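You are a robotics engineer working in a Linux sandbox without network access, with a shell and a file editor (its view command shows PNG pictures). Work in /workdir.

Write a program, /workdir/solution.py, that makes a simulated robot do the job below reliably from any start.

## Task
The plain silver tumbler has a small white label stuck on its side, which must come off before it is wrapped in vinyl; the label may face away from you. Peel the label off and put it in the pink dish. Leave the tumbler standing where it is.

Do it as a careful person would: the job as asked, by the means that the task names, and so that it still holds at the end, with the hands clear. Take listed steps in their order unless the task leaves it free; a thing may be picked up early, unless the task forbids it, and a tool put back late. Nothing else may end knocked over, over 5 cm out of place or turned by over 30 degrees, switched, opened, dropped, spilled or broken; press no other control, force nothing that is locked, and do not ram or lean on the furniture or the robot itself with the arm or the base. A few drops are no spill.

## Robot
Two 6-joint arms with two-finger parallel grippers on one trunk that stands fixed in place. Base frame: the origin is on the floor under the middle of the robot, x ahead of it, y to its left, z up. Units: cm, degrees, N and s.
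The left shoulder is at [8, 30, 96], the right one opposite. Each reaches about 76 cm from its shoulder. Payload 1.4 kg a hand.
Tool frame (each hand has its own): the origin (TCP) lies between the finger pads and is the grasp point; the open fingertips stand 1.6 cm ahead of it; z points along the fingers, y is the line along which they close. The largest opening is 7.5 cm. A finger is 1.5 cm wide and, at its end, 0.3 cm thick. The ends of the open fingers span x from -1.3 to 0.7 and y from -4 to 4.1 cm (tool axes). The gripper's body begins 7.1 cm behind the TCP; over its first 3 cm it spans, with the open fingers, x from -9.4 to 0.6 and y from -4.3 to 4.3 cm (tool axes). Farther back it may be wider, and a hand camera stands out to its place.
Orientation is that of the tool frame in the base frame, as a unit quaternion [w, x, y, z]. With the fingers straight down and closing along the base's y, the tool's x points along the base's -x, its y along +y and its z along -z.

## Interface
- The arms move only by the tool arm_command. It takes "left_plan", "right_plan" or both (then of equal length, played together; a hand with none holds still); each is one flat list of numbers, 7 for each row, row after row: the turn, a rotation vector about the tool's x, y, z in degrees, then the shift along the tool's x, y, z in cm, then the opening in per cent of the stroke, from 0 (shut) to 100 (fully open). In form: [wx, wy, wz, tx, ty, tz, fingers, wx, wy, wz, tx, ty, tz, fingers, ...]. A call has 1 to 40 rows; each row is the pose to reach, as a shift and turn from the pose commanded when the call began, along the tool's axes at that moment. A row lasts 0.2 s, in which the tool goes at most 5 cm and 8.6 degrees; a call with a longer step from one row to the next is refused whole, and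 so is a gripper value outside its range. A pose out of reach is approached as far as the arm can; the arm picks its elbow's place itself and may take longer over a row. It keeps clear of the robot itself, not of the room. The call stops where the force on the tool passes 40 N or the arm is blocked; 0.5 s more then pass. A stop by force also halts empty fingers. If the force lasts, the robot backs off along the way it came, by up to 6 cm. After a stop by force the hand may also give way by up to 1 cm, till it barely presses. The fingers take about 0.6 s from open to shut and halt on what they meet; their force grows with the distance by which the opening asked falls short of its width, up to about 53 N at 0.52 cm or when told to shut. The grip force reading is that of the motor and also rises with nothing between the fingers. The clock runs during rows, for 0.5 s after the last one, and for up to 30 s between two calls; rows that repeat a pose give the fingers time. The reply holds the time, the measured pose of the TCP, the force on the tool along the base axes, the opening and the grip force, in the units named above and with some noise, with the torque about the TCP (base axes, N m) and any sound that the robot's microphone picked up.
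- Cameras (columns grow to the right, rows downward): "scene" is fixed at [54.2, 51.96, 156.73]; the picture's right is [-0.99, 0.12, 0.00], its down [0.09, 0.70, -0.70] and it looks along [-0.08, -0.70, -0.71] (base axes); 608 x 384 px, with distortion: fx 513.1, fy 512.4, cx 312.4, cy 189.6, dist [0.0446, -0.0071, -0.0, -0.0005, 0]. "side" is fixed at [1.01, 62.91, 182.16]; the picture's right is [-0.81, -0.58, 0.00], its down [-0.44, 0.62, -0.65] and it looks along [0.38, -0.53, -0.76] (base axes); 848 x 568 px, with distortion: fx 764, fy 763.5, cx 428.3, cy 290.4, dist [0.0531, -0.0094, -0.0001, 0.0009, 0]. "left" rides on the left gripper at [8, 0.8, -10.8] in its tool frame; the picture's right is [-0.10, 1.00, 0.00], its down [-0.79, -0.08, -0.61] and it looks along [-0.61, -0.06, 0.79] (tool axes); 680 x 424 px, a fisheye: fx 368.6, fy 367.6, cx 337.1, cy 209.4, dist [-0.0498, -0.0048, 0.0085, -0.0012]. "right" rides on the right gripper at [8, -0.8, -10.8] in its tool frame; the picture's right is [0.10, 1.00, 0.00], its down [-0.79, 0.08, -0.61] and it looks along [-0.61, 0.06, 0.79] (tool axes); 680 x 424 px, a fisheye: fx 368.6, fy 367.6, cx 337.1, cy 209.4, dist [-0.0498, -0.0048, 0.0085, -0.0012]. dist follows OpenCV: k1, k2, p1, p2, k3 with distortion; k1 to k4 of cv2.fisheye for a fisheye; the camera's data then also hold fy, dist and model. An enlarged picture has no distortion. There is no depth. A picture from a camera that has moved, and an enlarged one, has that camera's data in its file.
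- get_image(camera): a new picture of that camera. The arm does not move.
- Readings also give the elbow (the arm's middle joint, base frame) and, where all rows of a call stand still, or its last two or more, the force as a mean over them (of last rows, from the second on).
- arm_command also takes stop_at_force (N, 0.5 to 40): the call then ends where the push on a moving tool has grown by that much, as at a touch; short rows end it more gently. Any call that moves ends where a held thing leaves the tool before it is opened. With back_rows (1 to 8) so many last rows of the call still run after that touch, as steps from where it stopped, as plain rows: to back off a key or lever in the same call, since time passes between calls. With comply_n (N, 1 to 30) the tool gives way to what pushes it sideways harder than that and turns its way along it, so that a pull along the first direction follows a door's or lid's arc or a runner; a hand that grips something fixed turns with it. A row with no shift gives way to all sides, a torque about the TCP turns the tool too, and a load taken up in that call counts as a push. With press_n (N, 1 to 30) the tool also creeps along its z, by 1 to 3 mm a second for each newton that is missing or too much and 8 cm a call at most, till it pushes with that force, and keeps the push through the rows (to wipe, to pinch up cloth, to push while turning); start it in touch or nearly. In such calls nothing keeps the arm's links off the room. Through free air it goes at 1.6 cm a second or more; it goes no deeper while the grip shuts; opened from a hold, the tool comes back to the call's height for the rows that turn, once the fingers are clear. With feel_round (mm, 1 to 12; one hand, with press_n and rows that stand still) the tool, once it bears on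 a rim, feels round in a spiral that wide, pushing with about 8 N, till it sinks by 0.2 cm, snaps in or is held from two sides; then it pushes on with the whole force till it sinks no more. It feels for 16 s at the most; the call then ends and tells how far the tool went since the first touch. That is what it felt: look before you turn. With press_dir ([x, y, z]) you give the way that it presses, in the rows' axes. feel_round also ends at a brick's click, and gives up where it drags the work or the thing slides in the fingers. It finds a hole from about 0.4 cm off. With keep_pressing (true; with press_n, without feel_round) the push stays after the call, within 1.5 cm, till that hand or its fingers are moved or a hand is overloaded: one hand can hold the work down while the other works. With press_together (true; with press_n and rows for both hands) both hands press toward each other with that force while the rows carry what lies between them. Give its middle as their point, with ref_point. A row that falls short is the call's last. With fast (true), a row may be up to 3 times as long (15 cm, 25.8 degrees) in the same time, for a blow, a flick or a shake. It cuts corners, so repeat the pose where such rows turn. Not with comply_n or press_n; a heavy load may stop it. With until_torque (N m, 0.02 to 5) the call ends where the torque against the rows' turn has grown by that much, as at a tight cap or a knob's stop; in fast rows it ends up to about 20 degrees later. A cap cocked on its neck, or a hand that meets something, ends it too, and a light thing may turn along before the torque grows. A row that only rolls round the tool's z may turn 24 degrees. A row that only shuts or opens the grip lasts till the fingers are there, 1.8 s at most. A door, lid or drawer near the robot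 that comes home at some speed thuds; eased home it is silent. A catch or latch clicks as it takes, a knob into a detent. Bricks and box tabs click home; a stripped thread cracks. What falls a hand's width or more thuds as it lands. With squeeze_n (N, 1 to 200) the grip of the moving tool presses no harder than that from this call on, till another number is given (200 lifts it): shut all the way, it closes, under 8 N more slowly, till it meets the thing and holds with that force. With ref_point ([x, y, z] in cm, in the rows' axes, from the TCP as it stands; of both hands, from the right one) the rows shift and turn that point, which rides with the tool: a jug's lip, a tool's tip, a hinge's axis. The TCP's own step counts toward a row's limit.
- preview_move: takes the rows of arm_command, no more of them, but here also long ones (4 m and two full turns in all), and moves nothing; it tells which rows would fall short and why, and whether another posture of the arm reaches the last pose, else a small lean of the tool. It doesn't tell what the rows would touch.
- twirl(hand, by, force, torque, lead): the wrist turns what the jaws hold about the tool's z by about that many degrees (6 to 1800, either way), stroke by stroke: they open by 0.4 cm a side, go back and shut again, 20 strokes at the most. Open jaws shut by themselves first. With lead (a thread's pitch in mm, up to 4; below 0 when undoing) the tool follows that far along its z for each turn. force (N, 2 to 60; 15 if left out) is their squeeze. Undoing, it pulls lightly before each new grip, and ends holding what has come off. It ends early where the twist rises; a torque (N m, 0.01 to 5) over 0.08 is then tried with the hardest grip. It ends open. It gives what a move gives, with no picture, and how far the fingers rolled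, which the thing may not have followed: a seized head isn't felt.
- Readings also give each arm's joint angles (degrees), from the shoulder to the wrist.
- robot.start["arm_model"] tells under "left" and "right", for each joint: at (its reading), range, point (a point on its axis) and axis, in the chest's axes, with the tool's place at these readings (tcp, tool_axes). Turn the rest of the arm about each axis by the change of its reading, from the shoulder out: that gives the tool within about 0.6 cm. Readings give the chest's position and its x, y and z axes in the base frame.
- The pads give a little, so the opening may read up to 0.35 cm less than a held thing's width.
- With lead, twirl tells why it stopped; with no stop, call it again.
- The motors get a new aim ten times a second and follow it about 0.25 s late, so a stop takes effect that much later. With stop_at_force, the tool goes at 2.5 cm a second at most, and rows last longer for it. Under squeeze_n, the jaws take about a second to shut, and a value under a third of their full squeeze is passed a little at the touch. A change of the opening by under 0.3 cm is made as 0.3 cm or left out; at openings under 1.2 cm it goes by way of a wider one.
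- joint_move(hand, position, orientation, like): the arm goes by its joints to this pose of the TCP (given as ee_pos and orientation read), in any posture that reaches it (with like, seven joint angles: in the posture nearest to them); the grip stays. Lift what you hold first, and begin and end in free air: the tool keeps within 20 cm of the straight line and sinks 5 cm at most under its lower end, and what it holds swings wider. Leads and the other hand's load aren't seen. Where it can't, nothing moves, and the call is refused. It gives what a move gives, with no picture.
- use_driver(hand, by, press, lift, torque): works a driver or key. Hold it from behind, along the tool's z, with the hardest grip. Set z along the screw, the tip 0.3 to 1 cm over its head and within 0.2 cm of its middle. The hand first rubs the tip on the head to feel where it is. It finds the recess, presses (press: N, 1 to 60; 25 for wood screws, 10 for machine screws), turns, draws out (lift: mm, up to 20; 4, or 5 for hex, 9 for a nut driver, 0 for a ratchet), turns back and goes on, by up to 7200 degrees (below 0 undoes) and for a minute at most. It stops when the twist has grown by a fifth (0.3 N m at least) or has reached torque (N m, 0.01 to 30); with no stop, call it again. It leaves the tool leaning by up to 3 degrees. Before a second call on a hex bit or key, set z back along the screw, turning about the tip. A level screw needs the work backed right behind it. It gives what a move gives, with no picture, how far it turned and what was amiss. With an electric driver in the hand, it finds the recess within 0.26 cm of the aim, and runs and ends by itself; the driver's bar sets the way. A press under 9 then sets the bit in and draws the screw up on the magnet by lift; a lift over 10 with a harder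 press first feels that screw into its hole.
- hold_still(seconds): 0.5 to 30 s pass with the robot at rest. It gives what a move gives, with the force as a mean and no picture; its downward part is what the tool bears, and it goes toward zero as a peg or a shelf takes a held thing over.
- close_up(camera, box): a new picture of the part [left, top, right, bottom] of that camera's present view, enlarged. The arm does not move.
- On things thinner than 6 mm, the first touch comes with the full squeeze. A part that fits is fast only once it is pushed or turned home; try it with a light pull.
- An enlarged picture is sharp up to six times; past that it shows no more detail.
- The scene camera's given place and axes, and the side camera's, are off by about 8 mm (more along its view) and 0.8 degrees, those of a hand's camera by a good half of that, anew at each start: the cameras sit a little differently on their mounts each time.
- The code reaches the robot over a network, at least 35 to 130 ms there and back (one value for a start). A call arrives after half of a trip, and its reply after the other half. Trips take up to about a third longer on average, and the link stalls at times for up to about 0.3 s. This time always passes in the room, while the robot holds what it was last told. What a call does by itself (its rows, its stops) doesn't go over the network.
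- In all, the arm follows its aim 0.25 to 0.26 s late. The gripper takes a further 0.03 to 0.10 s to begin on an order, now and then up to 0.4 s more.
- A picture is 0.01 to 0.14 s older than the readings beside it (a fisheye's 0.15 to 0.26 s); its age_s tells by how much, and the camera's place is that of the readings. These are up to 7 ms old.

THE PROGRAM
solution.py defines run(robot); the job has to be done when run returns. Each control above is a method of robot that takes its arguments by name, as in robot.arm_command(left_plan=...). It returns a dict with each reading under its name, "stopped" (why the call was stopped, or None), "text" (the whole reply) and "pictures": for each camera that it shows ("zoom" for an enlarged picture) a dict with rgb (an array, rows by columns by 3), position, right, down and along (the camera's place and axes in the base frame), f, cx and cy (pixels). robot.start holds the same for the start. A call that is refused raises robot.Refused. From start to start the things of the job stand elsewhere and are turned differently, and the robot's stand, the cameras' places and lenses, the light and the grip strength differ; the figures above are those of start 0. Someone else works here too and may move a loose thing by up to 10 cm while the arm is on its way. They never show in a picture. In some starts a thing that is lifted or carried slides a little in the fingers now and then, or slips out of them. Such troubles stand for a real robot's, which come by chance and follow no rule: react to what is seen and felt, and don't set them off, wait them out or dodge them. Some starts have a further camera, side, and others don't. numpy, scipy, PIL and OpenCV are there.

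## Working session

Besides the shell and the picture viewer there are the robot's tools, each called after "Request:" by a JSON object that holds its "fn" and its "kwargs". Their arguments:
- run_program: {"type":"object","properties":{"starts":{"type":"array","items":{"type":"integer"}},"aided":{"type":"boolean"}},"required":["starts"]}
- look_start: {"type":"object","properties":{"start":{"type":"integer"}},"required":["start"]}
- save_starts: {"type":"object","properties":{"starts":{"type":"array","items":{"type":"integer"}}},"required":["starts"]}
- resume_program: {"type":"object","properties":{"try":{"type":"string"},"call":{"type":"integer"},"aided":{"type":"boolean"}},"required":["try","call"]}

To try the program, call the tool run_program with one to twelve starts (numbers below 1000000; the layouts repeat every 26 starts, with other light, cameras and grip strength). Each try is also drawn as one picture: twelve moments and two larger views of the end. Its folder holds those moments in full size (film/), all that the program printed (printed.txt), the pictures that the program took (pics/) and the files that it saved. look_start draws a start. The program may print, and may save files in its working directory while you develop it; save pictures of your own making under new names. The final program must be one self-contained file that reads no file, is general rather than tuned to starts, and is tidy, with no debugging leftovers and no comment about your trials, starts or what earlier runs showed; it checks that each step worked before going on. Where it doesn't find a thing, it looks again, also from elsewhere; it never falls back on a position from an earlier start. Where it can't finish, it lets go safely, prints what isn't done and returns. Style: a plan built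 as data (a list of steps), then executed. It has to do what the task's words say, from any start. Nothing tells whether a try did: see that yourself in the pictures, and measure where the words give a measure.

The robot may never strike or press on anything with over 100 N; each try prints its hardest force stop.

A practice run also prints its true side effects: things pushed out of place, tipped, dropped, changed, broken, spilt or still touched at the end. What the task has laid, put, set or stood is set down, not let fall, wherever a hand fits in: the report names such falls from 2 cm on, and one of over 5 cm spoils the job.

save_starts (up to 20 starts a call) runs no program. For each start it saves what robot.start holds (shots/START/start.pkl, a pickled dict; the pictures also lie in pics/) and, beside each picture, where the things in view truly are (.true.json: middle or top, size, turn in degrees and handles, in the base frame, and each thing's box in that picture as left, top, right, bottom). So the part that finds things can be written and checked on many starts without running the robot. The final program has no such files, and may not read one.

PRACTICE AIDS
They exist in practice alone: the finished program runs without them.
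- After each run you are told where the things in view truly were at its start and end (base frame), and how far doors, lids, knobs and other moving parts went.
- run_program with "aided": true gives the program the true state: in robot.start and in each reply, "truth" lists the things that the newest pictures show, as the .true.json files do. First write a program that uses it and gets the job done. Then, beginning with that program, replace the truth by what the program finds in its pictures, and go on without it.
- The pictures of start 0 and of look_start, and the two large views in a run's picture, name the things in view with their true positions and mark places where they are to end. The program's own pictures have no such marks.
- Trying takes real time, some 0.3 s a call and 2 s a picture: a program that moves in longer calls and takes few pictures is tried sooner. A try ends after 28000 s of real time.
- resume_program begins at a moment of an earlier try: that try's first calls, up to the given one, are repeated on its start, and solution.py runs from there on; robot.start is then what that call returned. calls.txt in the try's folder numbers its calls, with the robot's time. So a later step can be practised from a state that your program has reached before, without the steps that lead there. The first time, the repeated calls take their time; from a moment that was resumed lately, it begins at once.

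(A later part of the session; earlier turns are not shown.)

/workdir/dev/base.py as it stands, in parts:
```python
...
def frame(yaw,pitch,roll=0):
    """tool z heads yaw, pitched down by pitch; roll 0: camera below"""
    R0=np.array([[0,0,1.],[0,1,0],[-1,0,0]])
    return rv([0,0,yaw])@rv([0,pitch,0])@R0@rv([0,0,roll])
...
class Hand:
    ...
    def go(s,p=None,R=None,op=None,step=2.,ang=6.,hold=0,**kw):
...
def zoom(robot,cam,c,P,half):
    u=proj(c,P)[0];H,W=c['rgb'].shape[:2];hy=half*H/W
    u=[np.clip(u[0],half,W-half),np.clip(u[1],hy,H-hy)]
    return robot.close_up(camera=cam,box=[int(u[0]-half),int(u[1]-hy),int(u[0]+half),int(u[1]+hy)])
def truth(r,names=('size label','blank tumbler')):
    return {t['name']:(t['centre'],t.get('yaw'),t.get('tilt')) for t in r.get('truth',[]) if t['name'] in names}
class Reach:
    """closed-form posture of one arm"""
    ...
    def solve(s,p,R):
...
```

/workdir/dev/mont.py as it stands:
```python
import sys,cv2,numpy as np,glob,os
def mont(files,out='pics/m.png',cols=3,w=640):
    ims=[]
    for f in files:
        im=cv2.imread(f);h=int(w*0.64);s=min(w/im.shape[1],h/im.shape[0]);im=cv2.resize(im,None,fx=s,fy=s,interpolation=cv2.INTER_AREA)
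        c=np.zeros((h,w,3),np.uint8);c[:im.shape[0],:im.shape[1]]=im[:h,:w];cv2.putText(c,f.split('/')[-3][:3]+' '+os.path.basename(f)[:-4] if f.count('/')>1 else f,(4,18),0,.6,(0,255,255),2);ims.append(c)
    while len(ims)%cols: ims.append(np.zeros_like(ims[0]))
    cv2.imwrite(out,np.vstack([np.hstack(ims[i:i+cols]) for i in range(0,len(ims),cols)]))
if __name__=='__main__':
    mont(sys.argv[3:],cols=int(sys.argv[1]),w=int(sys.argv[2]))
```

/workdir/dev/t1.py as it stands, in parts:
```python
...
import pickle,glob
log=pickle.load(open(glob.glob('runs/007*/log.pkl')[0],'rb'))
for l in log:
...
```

```bash
cd /workdir; cat > dev/e3.py <<'E'
import pickle
def run(robot):
    lab=np.array(truth(robot.start)['size label'][0])
    D=np.array(truth(robot.start,['scrap dish'])['scrap dish'][0])
    K=Reach(robot.start,'right')
    side='right' if K.solve(lab+[-1.1,0,0],frame(0,0))[1]>(0 if D[1]<-9.5 else 3) else 'left'
    K=Reach(robot.start,side);H=Hand(robot,side);log=[]
    def look(tag,P=None,half=80):
        r=robot.get_image(camera=side);c=r['pictures'][side]
        if tag in('pinch','pulled'):print(tag,H.p,H.pm,H.w,H.gf,list(truth(r).values()))
        z=zoom(robot,side,c,P,half) if P is not None else None
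        log.append(dict(tag=tag,side=side,p=H.pm,R=H.Rm,w=H.w,q=H.q,full=c,zoom=z and z['pictures']['zoom'],truth=r['truth'],box=None))
    tip=lambda:H.pm+H.Rm@[0,0,1.6]
    H.go(H.p+[0,0,12],step=4)
    H.go(lab+[-22,0,5],frame(0,35),step=3,hold=3);look('far',lab,110);look('wide',tip(),130)
    H.go(op=0,hold=4);look('shut',tip(),57)
    H.go(op=36,hold=4);look('half',tip(),57)
    H.go(lab+[-8,0,-.3],frame(0,0),hold=3);look('near',lab)
    H.go(lab+[-3.5,0,-.4],hold=3);look('close',lab)
    H.go(lab+[-.8,0,-.4],step=.4,hold=3);look('touch',tip())
    H.go(op=0,hold=6,squeeze_n=3);look('pinch',tip())
    H.go(lab+[-4,0,0],step=.25,hold=2);look('pulled',tip())
    H.go(lab+[-12,0,3],step=1.5)
    d=D[:2]-K.hub;yaw=np.degrees(np.arctan2(d[1],d[0]));t=np.r_[D[:2],85]
    for pit in range(65,10,-2):
        R=frame(yaw,pit,-90)
        if K.solve(t-1.6*R[:,2],R)[1]>.5:break
    H.go(t-14*R[:,2]+[0,0,4],R,step=2,hold=3);look('dish0')
    H.go(t-7*R[:,2]+[0,0,1],R,step=2,hold=3);look('dish1',D,170)
    H.go(t-1.6*R[:,2]+[0,0,1],R,step=1,hold=3);look('dish2')
    H.go(op=40,hold=4);look('rel',D,170)
    H.go(t-7*R[:,2]+[0,0,1],R,step=2,hold=3);look('dish3',D,170)
    pickle.dump(log,open('log.pkl','wb'))
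E
cat dev/base.py dev/e3.py > solution.py
```

```text
(no output)
```

Request:
{"fn": "run_program", "kwargs": {"starts": [0], "aided": true}}

```text
start 0: the program ran to its end; ended at 40 s after 41 calls; force stops 0; side effects: size label was let fall 5 cm into its place; picture: runs/008_start0/film.png
truly, at the start (base frame, cm): size label middle [63.3, 10.0, 95.0], turned -90.0 degrees; scrap dish middle [51.8, -9.0, 81.5], turned -112.0 degrees; vinyl wad middle [51.3, -10.4, 81.1], turned -112.0 degrees; vinyl wad middle [52.3, -8.0, 81.0], turned -112.0 degrees; blank tumbler middle [67.0, 10.0, 90.2], turned -180.0 degrees; vinyl squeegee middle [74.0, -40.1, 80.5], turned -82.0 degrees; resin ball middle [75.2, 47.9, 82.3], turned -90.0 degrees; tumbler cradle middle [79.5, -27.0, 82.1], turned -90.0 degrees; vinyl overhang middle [79.2, 20.1, 83.6], its own corners [[78.7, 20.2, 80.0], [78.7, 20.2, 80.0], [79.6, 19.9, 80.0], [79.6, 19.9, 80.0]], 39% lying open; paint brush middle [79.5, -48.0, 80.4], turned -2.0 degrees
truly, at the end (base frame, cm): size label middle [50.9, -8.6, 81.0], turned 23.0 degrees; scrap dish middle [51.8, -9.0, 81.5], turned -112.0 degrees; vinyl wad middle [51.3, -10.4, 81.1], turned -112.0 degrees; vinyl wad middle [52.3, -8.0, 81.0], turned -112.0 degrees; blank tumbler middle [67.2, 10.0, 90.2], turned -180.0 degrees; tumbler cradle middle [79.5, -27.0, 82.1], turned -90.0 degrees; vinyl squeegee middle [74.0, -40.1, 80.5], turned -82.0 degrees; resin ball middle [75.2, 47.9, 82.3], turned -90.0 degrees; vinyl overhang middle [79.2, 20.1, 83.6], its own corners [[78.7, 20.2, 80.0], [78.7, 20.2, 80.0], [79.6, 19.9, 80.0], [79.6, 19.9, 80.0]], 39% lying open
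truly, parts that move: weeding pen button slides from 0 (shut) to 5 (open) mm: -0 at the start, -0 to -0 on the way, -0 at the end
pinch [62.5 10.  94.6] [62.29 10.25 95.59] 1.57 3.2 [([64.6, 10.0, 95.5], -88.0, 87), ([68.0, 10.1, 90.5], -180.0, 5)]
pulled [59.3 10.  95. ] [59.49  9.92 93.95] 1.57 3.1 [([62.0, 9.4, 93.7], -89.0, 87), ([67.2, 10.0, 90.2], -180.0, 0)]
```

```bash
cd /workdir; python3 dev/mont.py 4 460 $(ls $(ls -d runs/* | tail -1)/pics/*.png | tail -12)
```

```text
(no output)
```

View /workdir/pics/m.png

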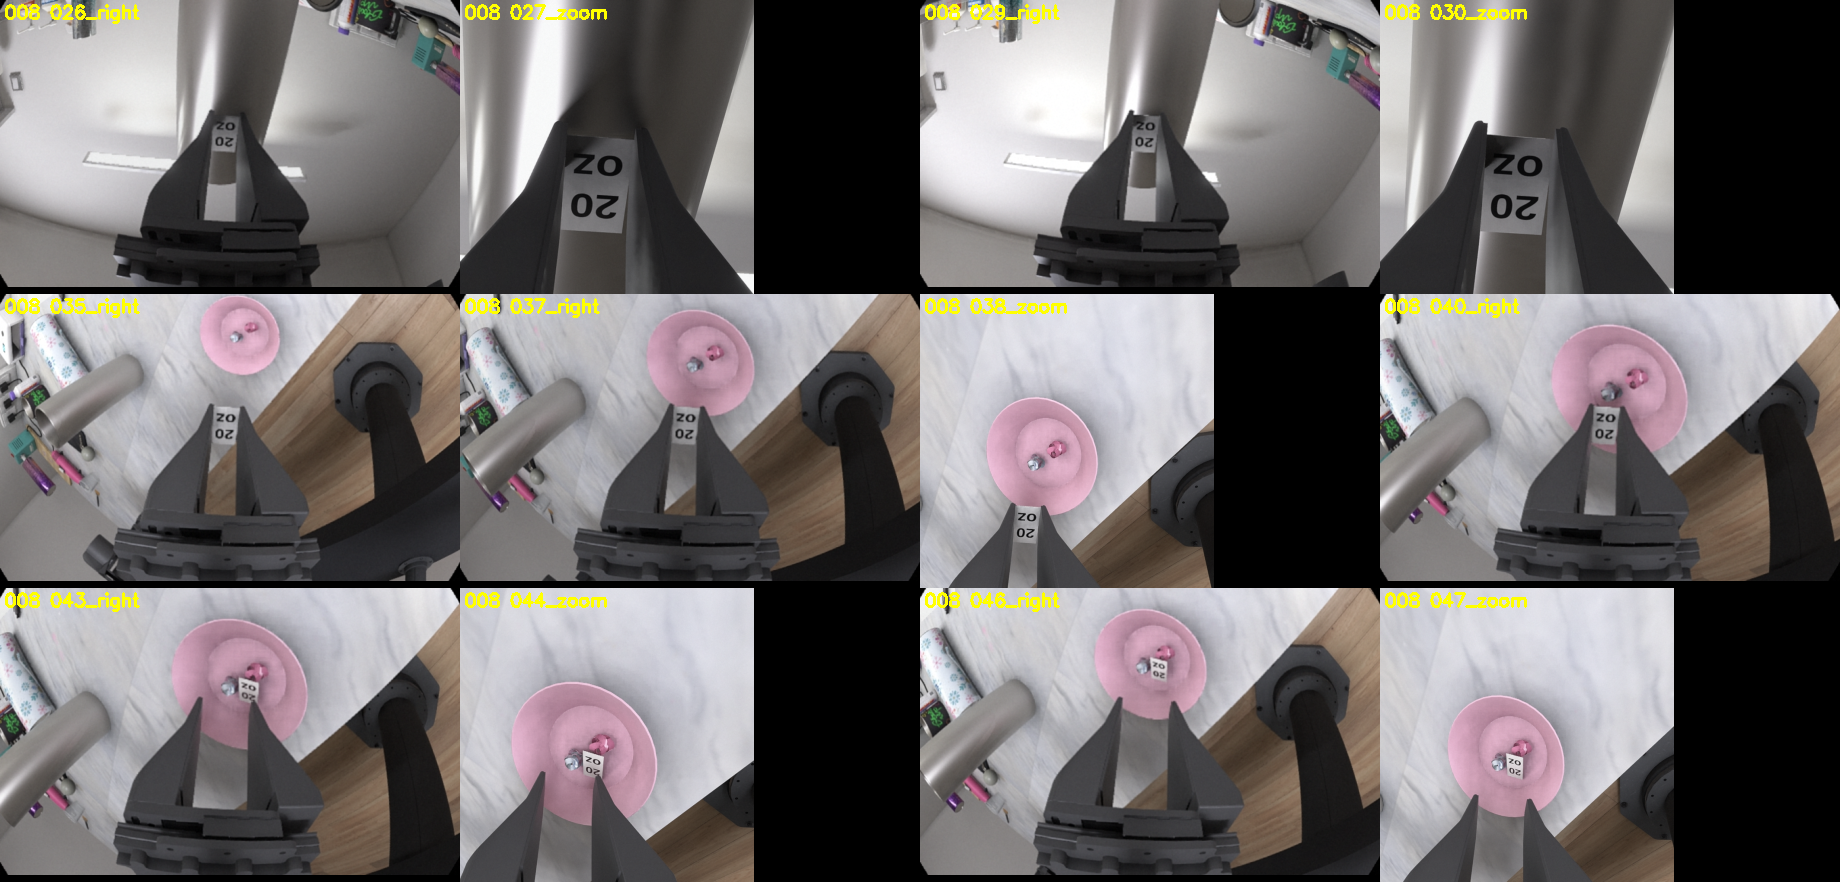

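Request:
{"fn": "run_program", "kwargs": {"starts": [1,3,4,6,8,12,14,17], "aided": true}}

```text
start 1: the program ran to its end; ended at 40 s after 41 calls; force stops 0; side effects: none; picture: runs/009_start1/film.png
truly, at the start (base frame, cm): size label middle [68.3, 5.0, 95.0], turned -90.0 degrees; scrap dish middle [66.6, -22.8, 81.5], turned -40.0 degrees; vinyl wad middle [65.8, -22.0, 81.0], turned -40.0 degrees; vinyl wad middle [67.8, -23.7, 81.1], turned -40.0 degrees; blank tumbler middle [72.0, 5.0, 90.2], turned -180.0 degrees; resin ball middle [80.2, 42.9, 82.3], turned -90.0 degrees; vinyl squeegee middle [79.0, -45.1, 80.5], turned -82.0 degrees
truly, at the end (base frame, cm): size label middle [68.3, 5.0, 95.0], turned -90.0 degrees; scrap dish middle [66.6, -22.8, 81.5], turned -40.0 degrees; vinyl wad middle [65.8, -22.0, 81.0], turned -40.0 degrees; vinyl wad middle [67.8, -23.7, 81.1], turned -40.0 degrees; tumbler cradle middle [84.5, -32.0, 82.1], turned -90.0 degrees; blank tumbler middle [72.0, 5.0, 90.2], turned -180.0 degrees; vinyl squeegee middle [79.0, -45.1, 80.5], turned -82.0 degrees; paint brush middle [84.5, -53.0, 80.4], turned -2.0 degrees; weeding pen middle [100.9, -6.5, 80.7], turned 21.0 degrees; resin ball middle [80.2, 42.9, 82.3], turned -90.0 degrees; long vinyl strip middle [90.3, 9.9, 81.2], its own corners [[94.4, 7.1, 82.6], [85.0, 13.5, 80.2], [85.4, 13.9, 80.1], [94.5, 7.1, 82.1]], 100% lying open; vinyl overhang middle [84.2, 15.1, 83.6], its own corners [[83.7, 15.2, 80.0], [83.7, 15.2, 80.0], [84.6, 14.9, 80.0], [84.6, 14.9, 80.0]], 39% lying open
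pinch [67.5  5.  94.6] [67.27  5.1  95.17] 0.0 9.3 [([68.3, 5.0, 95.0], -90.0, 90), ([72.0, 5.0, 90.2], -180.0, 0)]
pulled [64.3  5.  95. ] [64.51  4.94 93.86] 0.0 9.0 [([68.3, 5.0, 95.0], -90.0, 90), ([72.0, 5.0, 90.2], -180.0, 0)]

start 3: the program ran to its end; ended at 42 s after 41 calls; force stops 0; side effects: none; picture: runs/009_start3/film.png
truly, at the start (base frame, cm): size label middle [68.3, 0.0, 95.0], turned -90.0 degrees; scrap dish middle [60.1, -23.7, 81.5], turned -160.0 degrees; vinyl wad middle [58.7, -24.2, 81.1], turned -160.0 degrees; vinyl wad middle [61.2, -23.4, 81.0], turned -160.0 degrees; resin ball middle [80.2, 37.9, 82.3], turned -90.0 degrees; blank tumbler middle [72.0, 0.0, 90.2], turned -180.0 degrees
truly, at the end (base frame, cm): size label middle [68.3, 0.0, 95.0], turned -90.0 degrees; scrap dish middle [60.1, -23.7, 81.5], turned -160.0 degrees; vinyl wad middle [58.7, -24.2, 81.1], turned -160.0 degrees; vinyl wad middle [61.2, -23.4, 81.0], turned -160.0 degrees; blank tumbler middle [72.0, 0.0, 90.2], turned -180.0 degrees; tumbler cradle middle [84.5, -37.0, 82.1], turned -90.0 degrees; vinyl squeegee middle [79.0, -50.1, 80.5], turned -82.0 degrees; resin ball middle [80.2, 37.9, 82.3], turned -90.0 degrees; vinyl overhang middle [84.2, 10.1, 83.6], its own corners [[83.7, 10.2, 80.0], [83.7, 10.2, 80.0], [84.6, 9.9, 80.0], [84.6, 9.9, 80.0]], 39% lying open; long vinyl strip middle [90.3, 4.9, 81.2], its own corners [[94.4, 2.1, 82.6], [85.0, 8.5, 80.2], [85.4, 8.9, 80.1], [94.5, 2.1, 82.1]], 100% lying open
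truly, parts that move: weeding pen button slides from 0 (shut) to 5 (open) mm: -0 at the start, -0 to -0 on the way, -0 at the end
pinch [67.5  0.  94.6] [67.32  0.09 95.28] 0.0 10.8 [([68.3, 0.0, 95.0], -90.0, 90), ([72.0, 0.0, 90.2], -180.0, 0)]
pulled [64.3  0.  95. ] [64.5  -0.23 93.95] 0.0 10.4 [([68.3, 0.0, 95.0], -90.0, 90), ([72.0, 0.0, 90.2], -180.0, 0)]

start 4: the program ran to its end; ended at 39 s after 41 calls; force stops 0; side effects: size label was dropped, not set down; size label was let fall 13 cm into its place; picture: runs/009_start4/film.png
truly, at the start (base frame, cm): size label middle [68.3, 10.0, 95.0], turned -90.0 degrees; scrap dish middle [77.2, -10.0, 81.5], turned -131.0 degrees; blank tumbler middle [72.0, 10.0, 90.2], turned -180.0 degrees; vinyl squeegee middle [79.0, -40.1, 80.5], turned -82.0 degrees; vinyl wad middle [76.3, -11.1, 81.1], turned -131.0 degrees; vinyl wad middle [78.0, -9.2, 81.0], turned -131.0 degrees; resin ball middle [80.2, 47.9, 82.3], turned -90.0 degrees
truly, at the end (base frame, cm): size label middle [68.6, 11.2, 80.0], turned -14.0 degrees; scrap dish middle [77.2, -10.0, 81.5], turned -131.0 degrees; vinyl wad middle [76.3, -11.1, 81.1], turned -131.0 degrees; vinyl wad middle [78.0, -9.2, 81.0], turned -131.0 degrees; tumbler cradle middle [84.5, -27.0, 82.1], turned -90.0 degrees; blank tumbler middle [72.9, 10.1, 90.2], turned 179.0 degrees; vinyl squeegee middle [79.0, -40.1, 80.5], turned -82.0 degrees; weeding pen middle [100.9, -1.5, 80.7], turned 21.0 degrees; weeding pen button middle [98.4, 4.7, 80.6], slid to -0.0 (shut 0.0, open 0.5); long vinyl strip middle [90.3, 14.9, 81.2], its own corners [[94.4, 12.1, 82.6], [85.0, 18.5, 80.2], [85.4, 18.9, 80.1], [94.5, 12.1, 82.1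]], 100% lying open; vinyl overhang middle [84.2, 20.1, 83.6], its own corners [[83.7, 20.2, 80.0], [83.7, 20.2, 80.0], [84.6, 19.9, 80.0], [84.6, 19.9, 80.0]], 39% lying open; snowflake tumbler middle [93.8, 16.3, 83.7], turned -111.0 degrees; paint brush middle [84.5, -48.0, 80.4], turned -2.0 degrees; sanding block middle [106.0, -36.5, 81.5], turned 0.0 degrees; vinyl sheet middle [114.3, -1.5, 80.0], its own corners [[96.3, -0.4, 80.0], [109.6, -19.0, 80.0], [132.3, -2.7, 80.0], [118.9, 15.9, 80.0]], 100% lying open; resin ball middle [80.2, 47.9, 82.3], turned -90.0 degrees
truly, parts that move: weeding pen button slides from 0 (shut) to 5 (open) mm: -0 at the start, -0 to -0 on the way, -0 at the end
pinch [67.5 10.  94.6] [67.25 10.33 95.49] 0.0 8.6 [([68.4, 11.3, 80.8], 0.0, 77), ([72.7, 10.1, 90.4], 179.0, 3)]
pulled [64.3 10.  95. ] [64.5   9.96 93.74] 0.0 8.8 [([68.6, 11.2, 80.0], -14.0, 0), ([72.9, 10.1, 90.2], 179.0, 0)]

start 6: the program ran to its end; ended at 39 s after 41 calls; force stops 0; side effects: none; picture: runs/009_start6/film.png
truly, at the start (base frame, cm): size label middle [73.3, 10.0, 95.0], turned -90.0 degrees; scrap dish middle [64.3, 2.1, 81.5], turned -26.0 degrees; vinyl wad middle [63.3, 2.6, 81.0], turned -26.0 degrees; vinyl wad middle [65.6, 1.5, 81.1], turned -26.0 degrees; blank tumbler middle [77.0, 10.0, 90.2], turned -180.0 degrees
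truly, at the end (base frame, cm): size label middle [73.3, 10.0, 95.0], turned -90.0 degrees; scrap dish middle [64.3, 2.1, 81.5], turned -26.0 degrees; vinyl wad middle [63.3, 2.6, 81.0], turned -26.0 degrees; vinyl wad middle [65.6, 1.5, 81.1], turned -26.0 degrees; blank tumbler middle [77.0, 10.0, 90.2], turned -180.0 degrees; vinyl overhang middle [89.2, 20.1, 83.6], its own corners [[88.7, 20.2, 80.0], [88.7, 20.2, 80.0], [89.6, 19.9, 80.0], [89.6, 19.9, 80.0]], 39% lying open; long vinyl strip middle [95.3, 14.9, 81.2], its own corners [[99.4, 12.1, 82.6], [90.0, 18.5, 80.2], [90.4, 18.9, 80.1], [99.5, 12.1, 82.1]], 100% lying open; snowflake tumbler middle [98.8, 16.3, 83.7], turned -111.0 degrees; tumbler cradle middle [89.5, -27.0, 82.1], turned -90.0 degrees; weeding pen button middle [103.4, 4.7, 80.6], slid to -0.0 (shut 0.0, open 0.5)
truly, parts that move: weeding pen button slides from 0 (shut) to 5 (open) mm: -0 at the start, -0 to -0 on the way, -0 at the end
pinch [72.5 10.  94.6] [72.35  9.95 95.09] 0.0 11.6 [([73.3, 10.0, 95.0], -90.0, 90), ([77.0, 10.0, 90.2], -180.0, 0)]
pulled [69.3 10.  95. ] [69.42 10.1  94.08] 0.0 11.3 [([73.3, 10.0, 95.0], -90.0, 90), ([77.0, 10.0, 90.2], -180.0, 0)]

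start 8: the program ran to its end; ended at 40 s after 41 calls; force stops 0; side effects: size label was dropped, not set down; size label was let fall 16 cm into its place; picture: runs/009_start8/film.png
truly, at the start (base frame, cm): size label middle [68.3, 5.0, 95.0], turned -90.0 degrees; scrap dish middle [76.2, -17.0, 81.5], turned -119.0 degrees; vinyl wad middle [75.5, -18.3, 81.1], turned -119.0 degrees; vinyl wad middle [76.8, -16.1, 81.0], turned -119.0 degrees; blank tumbler middle [72.0, 5.0, 90.2], turned -180.0 degrees; resin ball middle [80.2, 42.9, 82.3], turned -90.0 degrees; vinyl squeegee middle [79.0, -45.1, 80.5], turned -82.0 degrees
truly, at the end (base frame, cm): size label middle [64.9, -14.1, 80.0], turned 1.0 degrees; scrap dish middle [76.2, -17.0, 81.5], turned -119.0 degrees; vinyl wad middle [75.5, -18.3, 81.1], turned -119.0 degrees; vinyl wad middle [76.8, -16.1, 81.0], turned -119.0 degrees; tumbler cradle middle [84.5, -32.0, 82.1], turned -90.0 degrees; blank tumbler middle [72.1, 5.0, 90.2], turned -180.0 degrees; vinyl squeegee middle [79.0, -45.1, 80.5], turned -82.0 degrees; weeding pen middle [100.9, -6.5, 80.7], turned 21.0 degrees; weeding pen button middle [98.4, -0.3, 80.6], slid to -0.0 (shut 0.0, open 0.5); long vinyl strip middle [90.3, 9.9, 81.2], its own corners [[94.4, 7.1, 82.6], [85.0, 13.5, 80.2], [85.4, 13.9, 80.1], [94.5, 7.1, 82.1]], 100% lying open; vinyl overhang middle [84.2, 15.1, 83.6], its own corners [[83.7, 15.2, 80.0], [83.7, 15.2, 80.0], [84.6, 14.9, 80.0], [84.6, 14.9, 80.0]], 39% lying open; snowflake tumbler middle [93.8, 11.3, 83.7], turned -111.0 degrees; paint brush middle [84.5, -53.0, 80.4], turned -2.0 degrees; sanding block middle [106.0, -41.5, 81.5], turned 0.0 degrees; resin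 ball middle [80.2, 42.9, 82.3], turned -90.0 degrees
truly, parts that move: weeding pen button slides from 0 (shut) to 5 (open) mm: -0 at the start, -0 to -0 on the way, -0 at the end
pinch [67.5  5.  94.6] [67.32  5.16 95.74] 1.54 6.5 [([69.8, 5.0, 95.6], -90.0, 84), ([73.0, 5.0, 90.5], -180.0, 5)]
pulled [64.3  5.  95. ] [64.41  4.94 93.86] 1.54 6.4 [([66.9, 4.5, 93.5], -90.0, 87), ([72.1, 5.0, 90.2], -180.0, 0)]
STOP stopped in row 17 (right hand): the held thing left the tool; the commanded pose is now the measured one

start 12: the program ran to its end; ended at 43 s after 41 calls; force stops 0; side effects: size label was dropped, not set down; size label was let fall 5 cm into its place; picture: runs/009_start12/film.png
truly, at the start (base frame, cm): size label middle [73.3, 5.0, 95.0], turned -90.0 degrees; scrap dish middle [60.6, -19.1, 81.5], turned -44.0 degrees; vinyl wad middle [59.9, -18.3, 81.0], turned -44.0 degrees; vinyl wad middle [61.7, -20.1, 81.1], turned -44.0 degrees; blank tumbler middle [77.0, 5.0, 90.2], turned -180.0 degrees
truly, at the end (base frame, cm): size label middle [60.3, -19.6, 80.8], turned -41.0 degrees; scrap dish middle [60.6, -19.1, 81.5], turned -44.0 degrees; vinyl wad middle [59.9, -18.3, 81.0], turned -44.0 degrees; vinyl wad middle [61.7, -20.1, 81.1], turned -44.0 degrees; blank tumbler middle [76.9, 5.1, 90.2], turned 177.0 degrees; tumbler cradle middle [89.5, -32.0, 82.1], turned -90.0 degrees; vinyl squeegee middle [84.0, -45.1, 80.5], turned -82.0 degrees
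pinch [72.5  5.  94.6] [72.36  5.2  95.2 ] 1.58 2.0 [([73.5, 5.5, 95.4], -93.0, 90), ([77.1, 5.2, 90.3], 177.0, 1)]
pulled [69.3  5.  95. ] [69.43  4.79 93.72] 1.58 1.8 [([70.4, 4.5, 93.8], -93.0, 88), ([76.9, 5.1, 90.2], 177.0, 0)]

start 14: the program ran to its end; ended at 40 s after 41 calls; force stops 0; side effects: none; picture: runs/009_start14/film.png
truly, at the start (base frame, cm): size label middle [73.3, 5.0, 95.0], turned -90.0 degrees; scrap dish middle [79.7, -12.1, 81.5], turned 161.0 degrees; vinyl wad middle [78.3, -11.6, 81.1], turned 161.0 degrees; blank tumbler middle [77.0, 5.0, 90.2], turned -180.0 degrees
truly, at the end (base frame, cm): size label middle [73.3, 5.0, 95.0], turned -90.0 degrees; scrap dish middle [79.7, -12.1, 81.5], turned 161.0 degrees; vinyl wad middle [78.3, -11.6, 81.1], turned 161.0 degrees; vinyl wad middle [80.7, -12.5, 81.0], turned 161.0 degrees; blank tumbler middle [77.0, 5.0, 90.2], turned -180.0 degrees; tumbler cradle middle [89.5, -32.0, 82.1], turned -90.0 degrees; vinyl overhang middle [89.2, 15.1, 83.6], its own corners [[88.7, 15.2, 80.0], [88.7, 15.2, 80.0], [89.6, 14.9, 80.0], [89.6, 14.9, 80.0]], 39% lying open; long vinyl strip middle [95.3, 9.9, 81.2], its own corners [[99.4, 7.1, 82.6], [90.0, 13.5, 80.2], [90.4, 13.9, 80.1], [99.5, 7.1, 82.1]], 100% lying open; vinyl squeegee middle [84.0, -45.1, 80.5], turned -82.0 degrees; weeding pen button middle [103.4, -0.3, 80.6], slid to -0.0 (shut 0.0, open 0.5); weeding pen middle [105.9, -6.5, 80.7], turned 21.0 degrees; snowflake tumbler middle [98.8, 11.3, 83.7], turned -111.0 degrees; paint brush middle [89.5, -53.0, 80.4], turned -2.0 degrees
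truly, parts that move: weeding pen button slides from 0 (shut) to 5 (open) mm: -0 at the start, -0 to -0 on the way, -0 at the end
pinch [72.5  5.  94.6] [72.26  5.14 93.1 ] 0.1 0.0 [([73.3, 5.0, 95.0], -90.0, 90), ([77.0, 5.0, 90.2], -180.0, 0)]
pulled [69.3  5.  95. ] [69.27  4.83 93.75] 0.1 0.1 [([73.3, 5.0, 95.0], -90.0, 90), ([77.0, 5.0, 90.2], -180.0, 0)]

start 17: the program ran to its end; ended at 43 s after 41 calls; force stops 0; side effects: none; picture: runs/009_start17/film.png
truly, at the start (base frame, cm): size label middle [63.3, 5.0, 95.0], turned -90.0 degrees; scrap dish middle [56.1, -10.8, 81.5], turned -122.0 degrees; vinyl wad middle [55.3, -12.1, 81.1], turned -122.0 degrees; vinyl wad middle [56.7, -9.9, 81.0], turned -122.0 degrees; blank tumbler middle [67.0, 5.0, 90.2], turned -180.0 degrees; resin ball middle [75.2, 42.9, 82.3], turned -90.0 degrees; vinyl squeegee middle [74.0, -45.1, 80.5], turned -82.0 degrees; tumbler cradle middle [79.5, -32.0, 82.1], turned -90.0 degrees; vinyl overhang middle [79.2, 15.1, 83.6], its own corners [[78.7, 15.2, 80.0], [78.7, 15.2, 80.0], [79.6, 14.9, 80.0], [79.6, 14.9, 80.0]], 39% lying open; eye bolt middle [80.0, 43.4, 80.8], turned 100.0 degrees
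truly, at the end (base frame, cm): size label middle [63.3, 5.0, 95.0], turned -90.0 degrees; scrap dish middle [56.1, -10.8, 81.5], turned -122.0 degrees; vinyl wad middle [55.3, -12.1, 81.1], turned -122.0 degrees; vinyl wad middle [56.7, -9.9, 81.0], turned -122.0 degrees; blank tumbler middle [67.0, 5.0, 90.2], turned -180.0 degrees; tumbler cradle middle [79.5, -32.0, 82.1], turned -90.0 degrees; resin ball middle [75.2, 42.9, 82.3], turned -90.0 degrees; vinyl overhang middle [79.2, 15.1, 83.6], its own corners [[78.7, 15.2, 80.0], [78.7, 15.2, 80.0], [79.6, 14.9, 80.0], [79.6, 14.9, 80.0]], 39% lying open; long vinyl strip middle [85.3, 9.9, 81.2], its own corners [[89.4, 7.1, 82.6], [80.0, 13.5, 80.2], [80.4, 13.9, 80.1], [89.5, 7.1, 82.1]], 100% lying open; vinyl squeegee middle [74.0, -45.1, 80.5], turned -82.0 degrees; snowflake tumbler middle [88.8, 11.3, 83.7], turned -111.0 degrees; eye bolt middle [80.0, 43.4, 80.8], turned 100.0 degrees; weeding pen button middle [93.4, -0.3, 80.6], slid to -0.0 (shut 0.0, open 0.5); weeding pen middle [95.9, -6.5, 80.7], turned 21.0 degrees
truly, parts that move: weeding pen button slides from 0 (shut) to 5 (open) mm: -0 at the start, -0 to -0 on the way, -0 at the end
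pinch [62.5  5.  94.6] [62.29  5.11 95.03] 0.0 10.3 [([63.3, 5.0, 95.0], -90.0, 90), ([67.0, 5.0, 90.2], -180.0, 0)]
pulled [59.3  5.  95. ] [59.5   5.02 94.09] 0.0 10.8 [([63.3, 5.0, 95.0], -90.0, 90), ([67.0, 5.0, 90.2], -180.0, 0)]
```

```bash
cd /workdir; cat > dev/t2.py <<'E'
import pickle,glob,cv2,numpy as np,sys
rows=[]
for d in sys.argv[2:]:
    log={l['tag']:l for l in pickle.load(open(d+'/log.pkl','rb'))};r=[]
    for t in sys.argv[1].split(','):
        im=log[t]['zoom']['rgb'][...,::-1].astype(np.float32);im=(255*(im/255)**0.7).astype(np.uint8);im=cv2.resize(im,(300,300),interpolation=cv2.INTER_AREA);cv2.putText(im,d.split('start')[-1]+t,(3,16),0,.55,(0,255,255),2);r.append(im)
    rows.append(np.hstack(r))
if len(rows)>4 and rows[0].shape[1]<=900:
    if len(rows)%2: rows.append(rows[0]*0)
    rows=[np.hstack(rows[i:i+2]) for i in range(0,len(rows),2)]
cv2.imwrite('pics/m.png',np.vstack(rows))
E
python3 dev/t2.py touch,pinch,pulled runs/009_start{4,8,12,1,3,6,14,17}
```

```text
(no output)
```

View /workdir/pics/m.png

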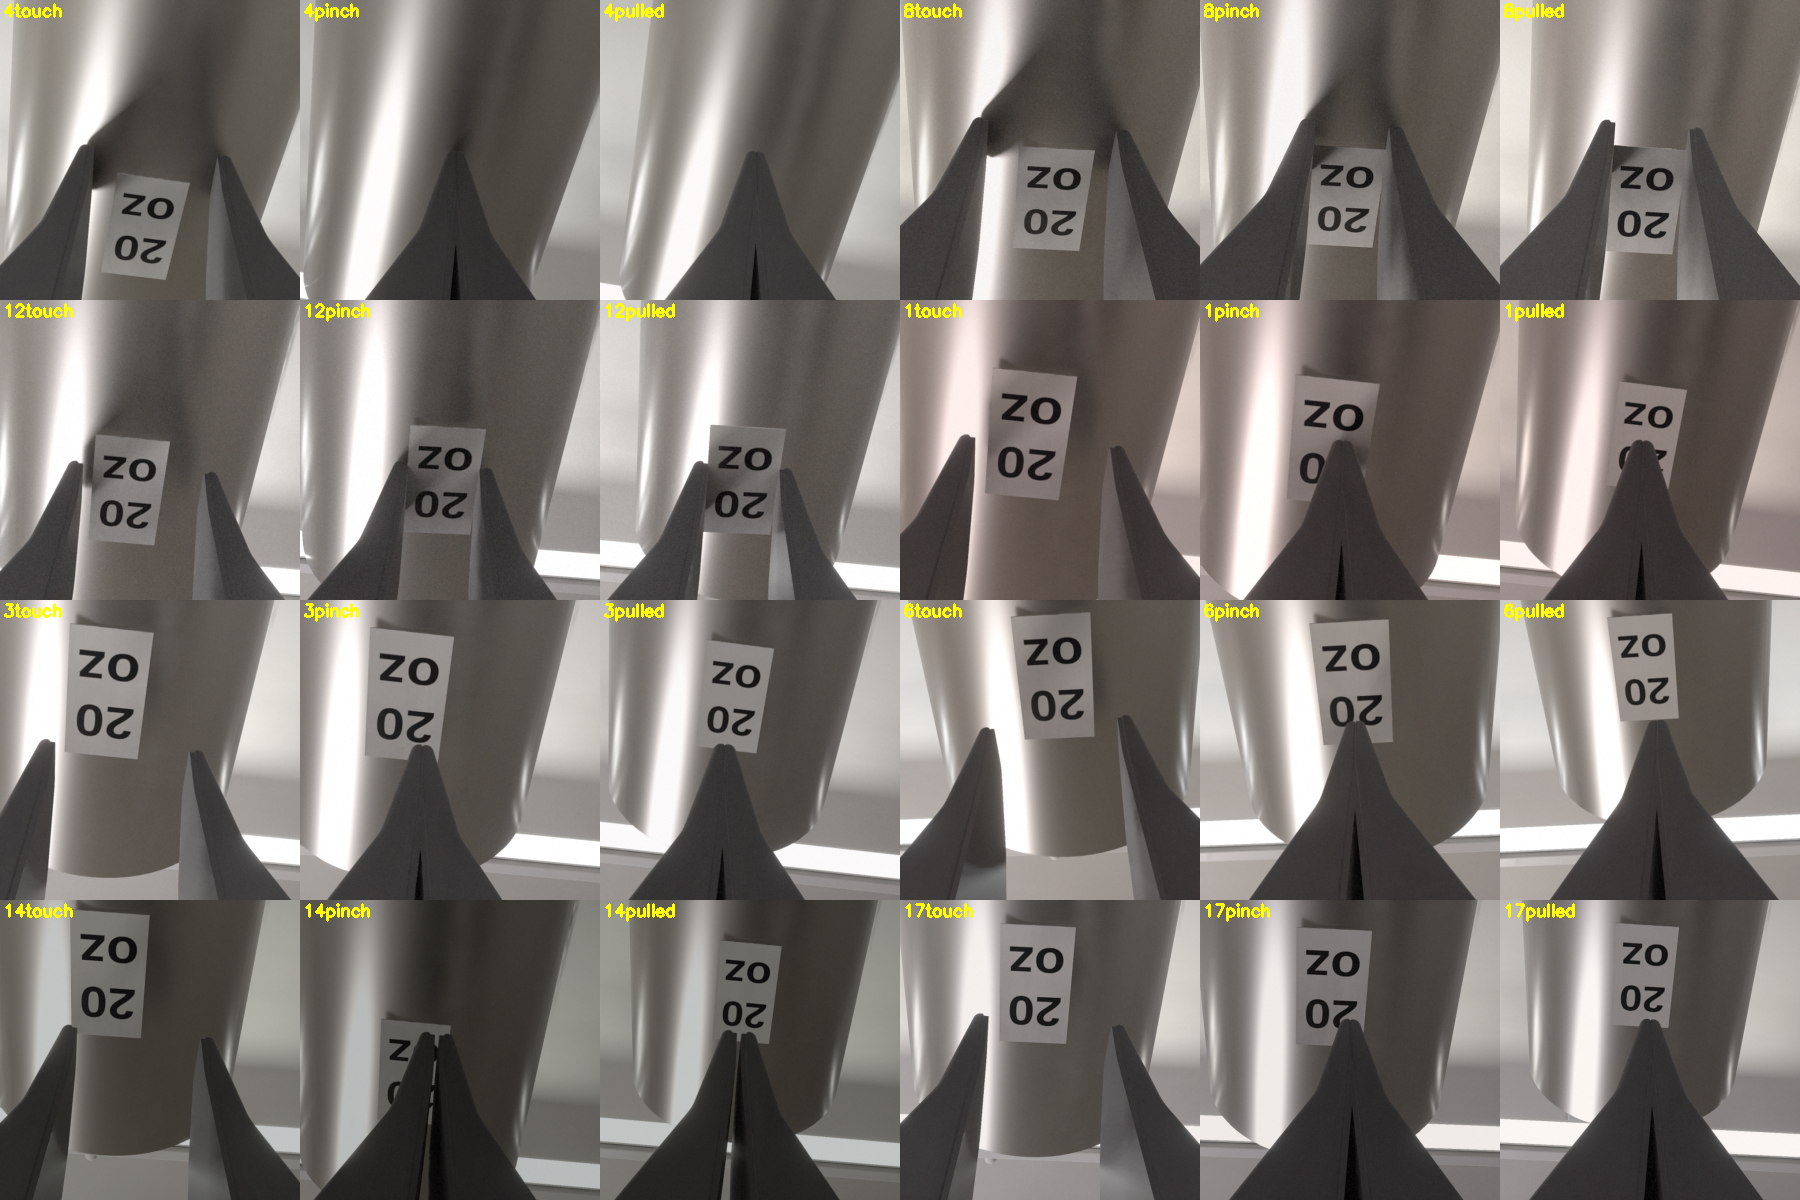

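```bash
cd /workdir; cat > dev/t3.py <<'E'
import pickle,glob,cv2,numpy as np,sys
L=lambda d:{l['tag']:l for l in pickle.load(open(d+'/log.pkl','rb'))}
rows=[]
for d in ['runs/009_start3','runs/009_start14','runs/009_start6']:
    log=L(d);r=[]
    for t in ['far','wide','shut','half']:
        im=log[t]['zoom']['rgb'][...,::-1];r.append(cv2.resize(im,(450,450),interpolation=cv2.INTER_AREA))
    rows.append(np.hstack(r))
cv2.imwrite('pics/m.png',np.vstack(rows))
im=L('runs/009_start3')['close']['zoom']['rgb'];cv2.imwrite('pics/a.png',im[...,::-1])
E
python3 dev/t3.py
```

```text
(no output)
```

View /workdir/pics/m.png

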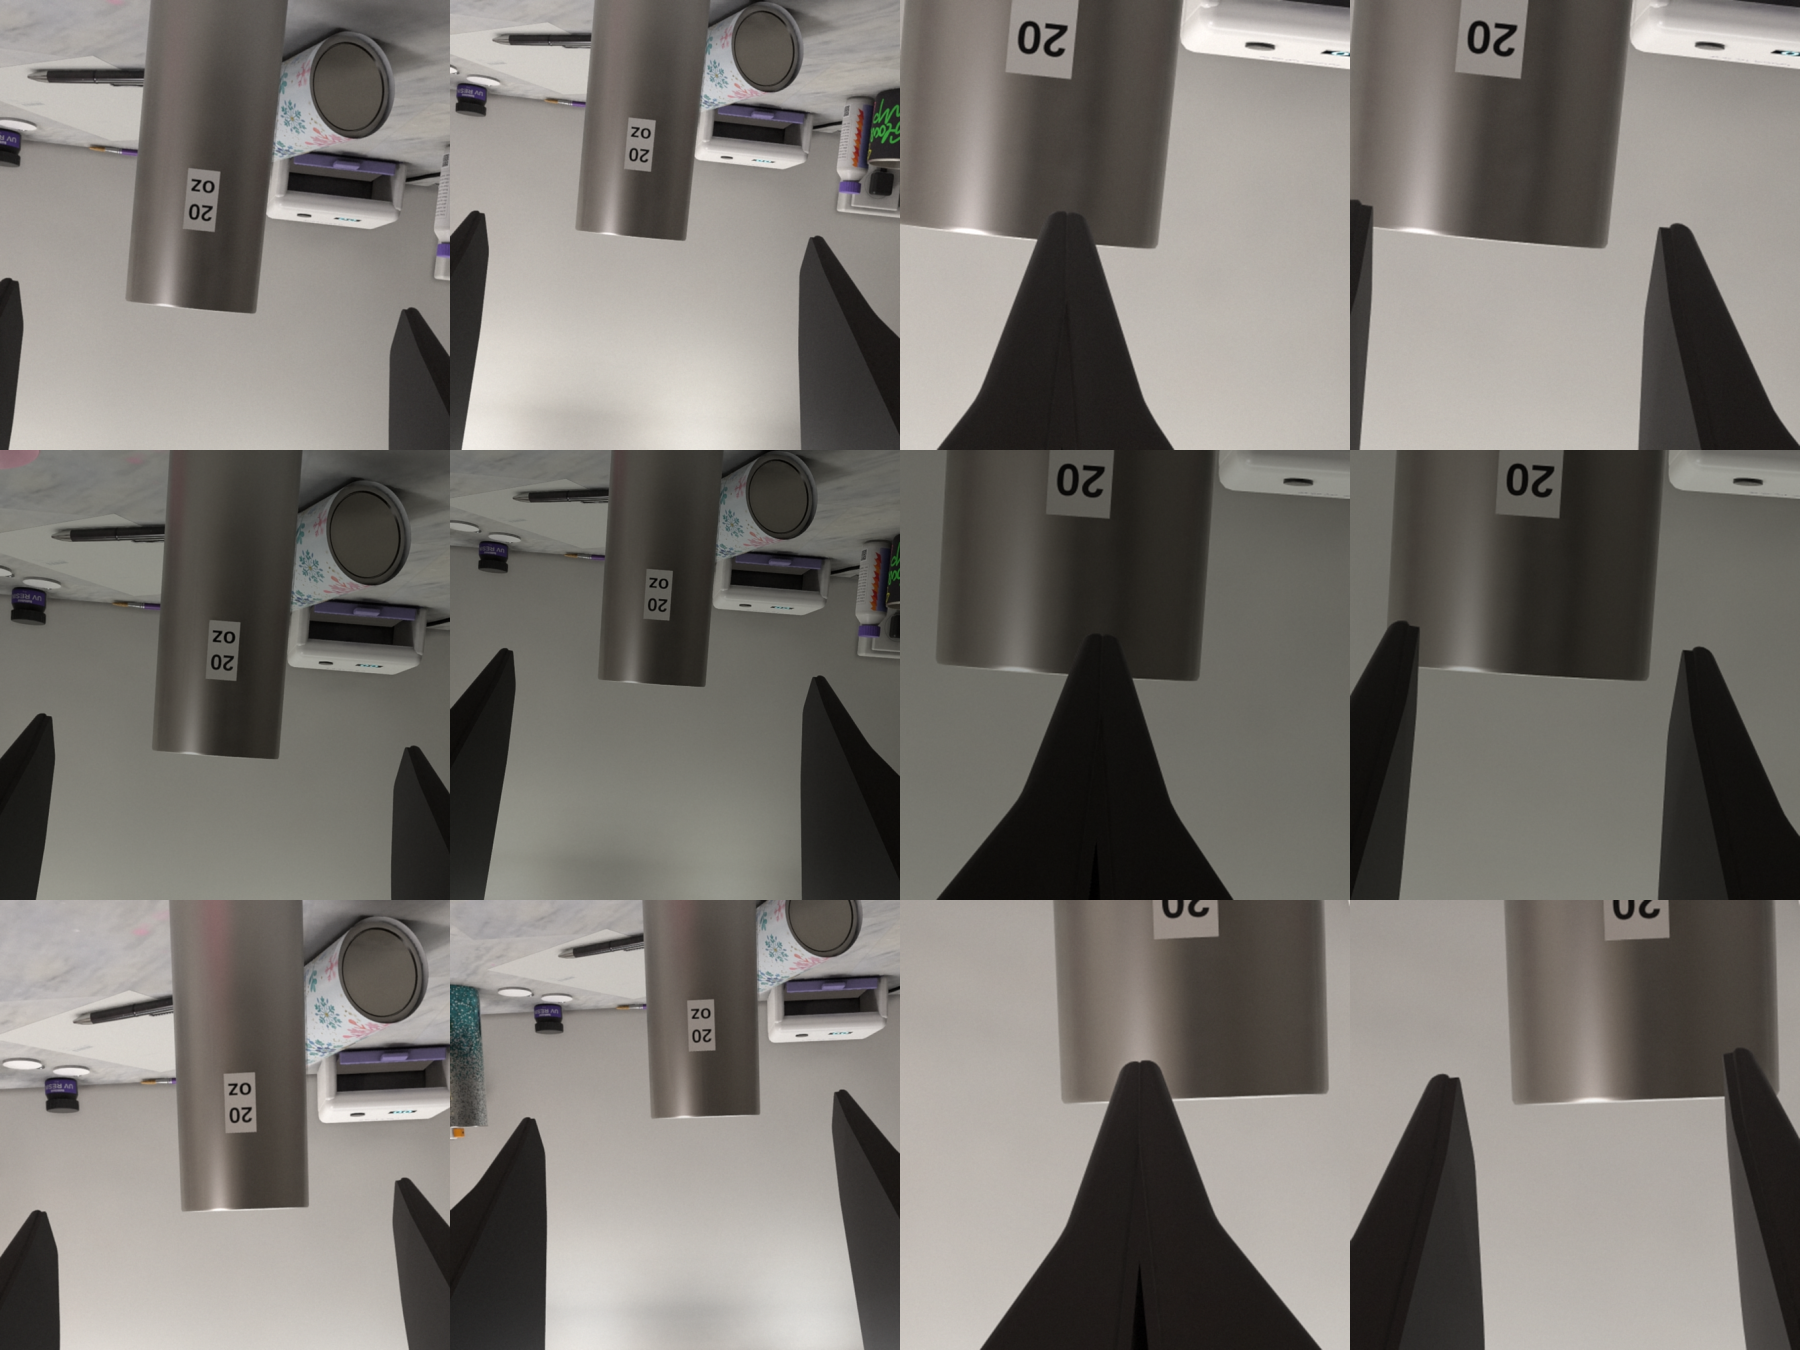

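View /workdir/pics/a.png

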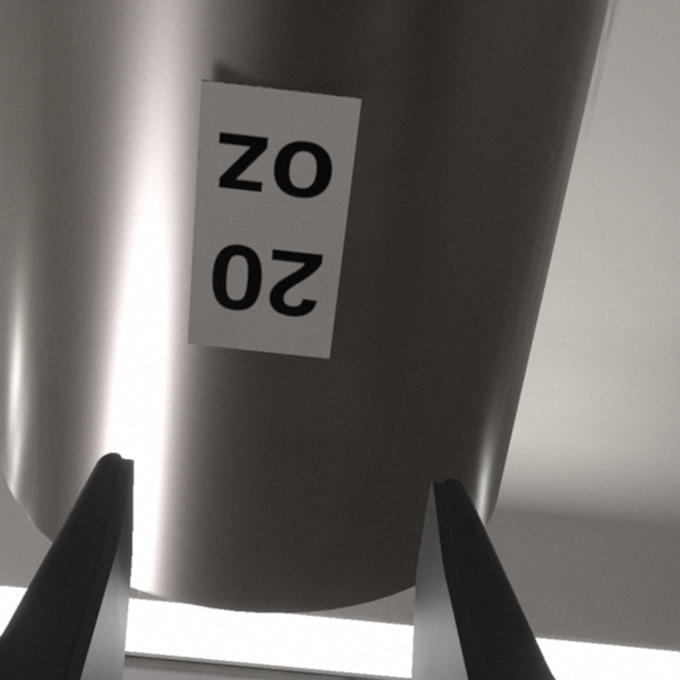

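```bash
cd /workdir; cat > dev/t4.py <<'E'
import pickle,glob,cv2,numpy as np,sys
L=lambda d:{l['tag']:l for l in pickle.load(open(d+'/log.pkl','rb'))}
S=200;M=60
g=lambda im:cv2.cvtColor(im,cv2.COLOR_RGB2GRAY).astype(np.float32)
im=g(L('runs/009_start3')['close']['zoom']['rgb'])
dst=np.float32([[0,0],[1.6,0],[1.6,3],[0,3]])*S+M-.5
def rect(im,C): return cv2.warpPerspective(im,cv2.getPerspectiveTransform(np.float32(C),dst),(320+2*M,600+2*M),flags=cv2.INTER_CUBIC)
def refine(im,C):
    for it in range(3):
        r=cv2.GaussianBlur(rect(im,C),(0,0),1.5);lines=[]
        for k,(A,n) in enumerate([(r,320),(r[::-1],320),(r.T,600),(r.T[::-1],600)]):
            seg=A[M-12:M+12,M+20:M+n-20];seg=seg.reshape(24,-1,20).mean(2);d=np.diff(seg,axis=0);d=np.abs(d-np.median(d,axis=0))
            pos=[];w=[]
            for c in d.T:
                i=np.clip(c.argmax(),3,19);ww=c[i-3:i+4]**2;pos.append((ww*np.arange(i-3,i+4)).sum()/ww.sum()+.5+M-12);w.append(c.max())
            x=M+20+9.5+20*np.arange(len(pos));pos=np.array(pos);w=np.array(w);ww=w.copy()
            for _ in range(8): p=np.polyfit(x,pos,1,w=ww);ww=w/(1+((np.polyval(p,x)-pos)/.5)**2)
            if k%2: p=np.array([-p[0],A.shape[0]-1-p[1]])
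            lines.append([p[0],-1,p[1]] if k<2 else [-1,p[0],p[1]])
        X=[np.cross(lines[a],lines[b]) for a,b in((0,2),(0,3),(1,3),(1,2))];X=np.float32([x[:2]/x[2] for x in X])
        C=cv2.perspectiveTransform(X[None],cv2.getPerspectiveTransform(dst,np.float32(C)))[0]
    return C
C=refine(im,[[329,358],[188,343],[202,80],[361,99]]);print(C)
r=rect(im,C);inner=r[M:-M,M:-M].copy()
bg=cv2.morphologyEx(cv2.GaussianBlur(inner,(0,0),2),cv2.MORPH_CLOSE,np.ones((61,61)));ink=1-inner/bg;ink=np.clip((ink-.1)/(np.percentile(ink,93)-.1),0,1);ink[:12]=0;ink[-12:]=0;ink[:,:12]=0;ink[:,-12:]=0
np.save('dev/ink.npy',ink);cv2.imwrite('pics/a.png',np.hstack([np.clip(r*2,0,255),np.pad(255-ink*255,M)]))
s=cv2.resize(ink,(32,60),interpolation=cv2.INTER_AREA)
for i,row in enumerate(s): 
    if row.max()>.5: print(i,''.join('#' if v>.5 else '.' for v in row))
E
python3 dev/t4.py
```

```text
[[329.0577   358.4028  ]
 [187.17245  343.13943 ]
 [200.92651   79.885124]
 [361.33643   98.281715]]
10 .......######......######.......
11 .....#########....########......
12 .....###...###....###..###......
13 ....####....###..###....###.....
14 ............###..###....###.....
15 ...........###...###....###.....
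16 ..........####...###....###.....
17 .........####....###....###.....
18 ........####.....###....###.....
19 .......####......###....###.....
20 ......####.......###....###.....
21 .....####........###....###.....
22 .....###..........###..###......
23 ....###########...########......
24 ....###########....######.......
38 .......#######....#########.....
39 ......#########...#########.....
40 .....###....###.........###.....
41 .....###.....###.......###......
42 ....###......###......###.......
43 ....###......###.....###........
44 ....###......###....####........
45 ....####.....###....###.........
46 .....###....####...###..........
47 .....####...###...####..........
48 ......########....##########....
49 ........#####.....##########....[ WARN:0@0.167] global loadsave.cpp:1063 imwrite_ Unsupported depth image for selected encoder is fallbacked to CV_8U.
```

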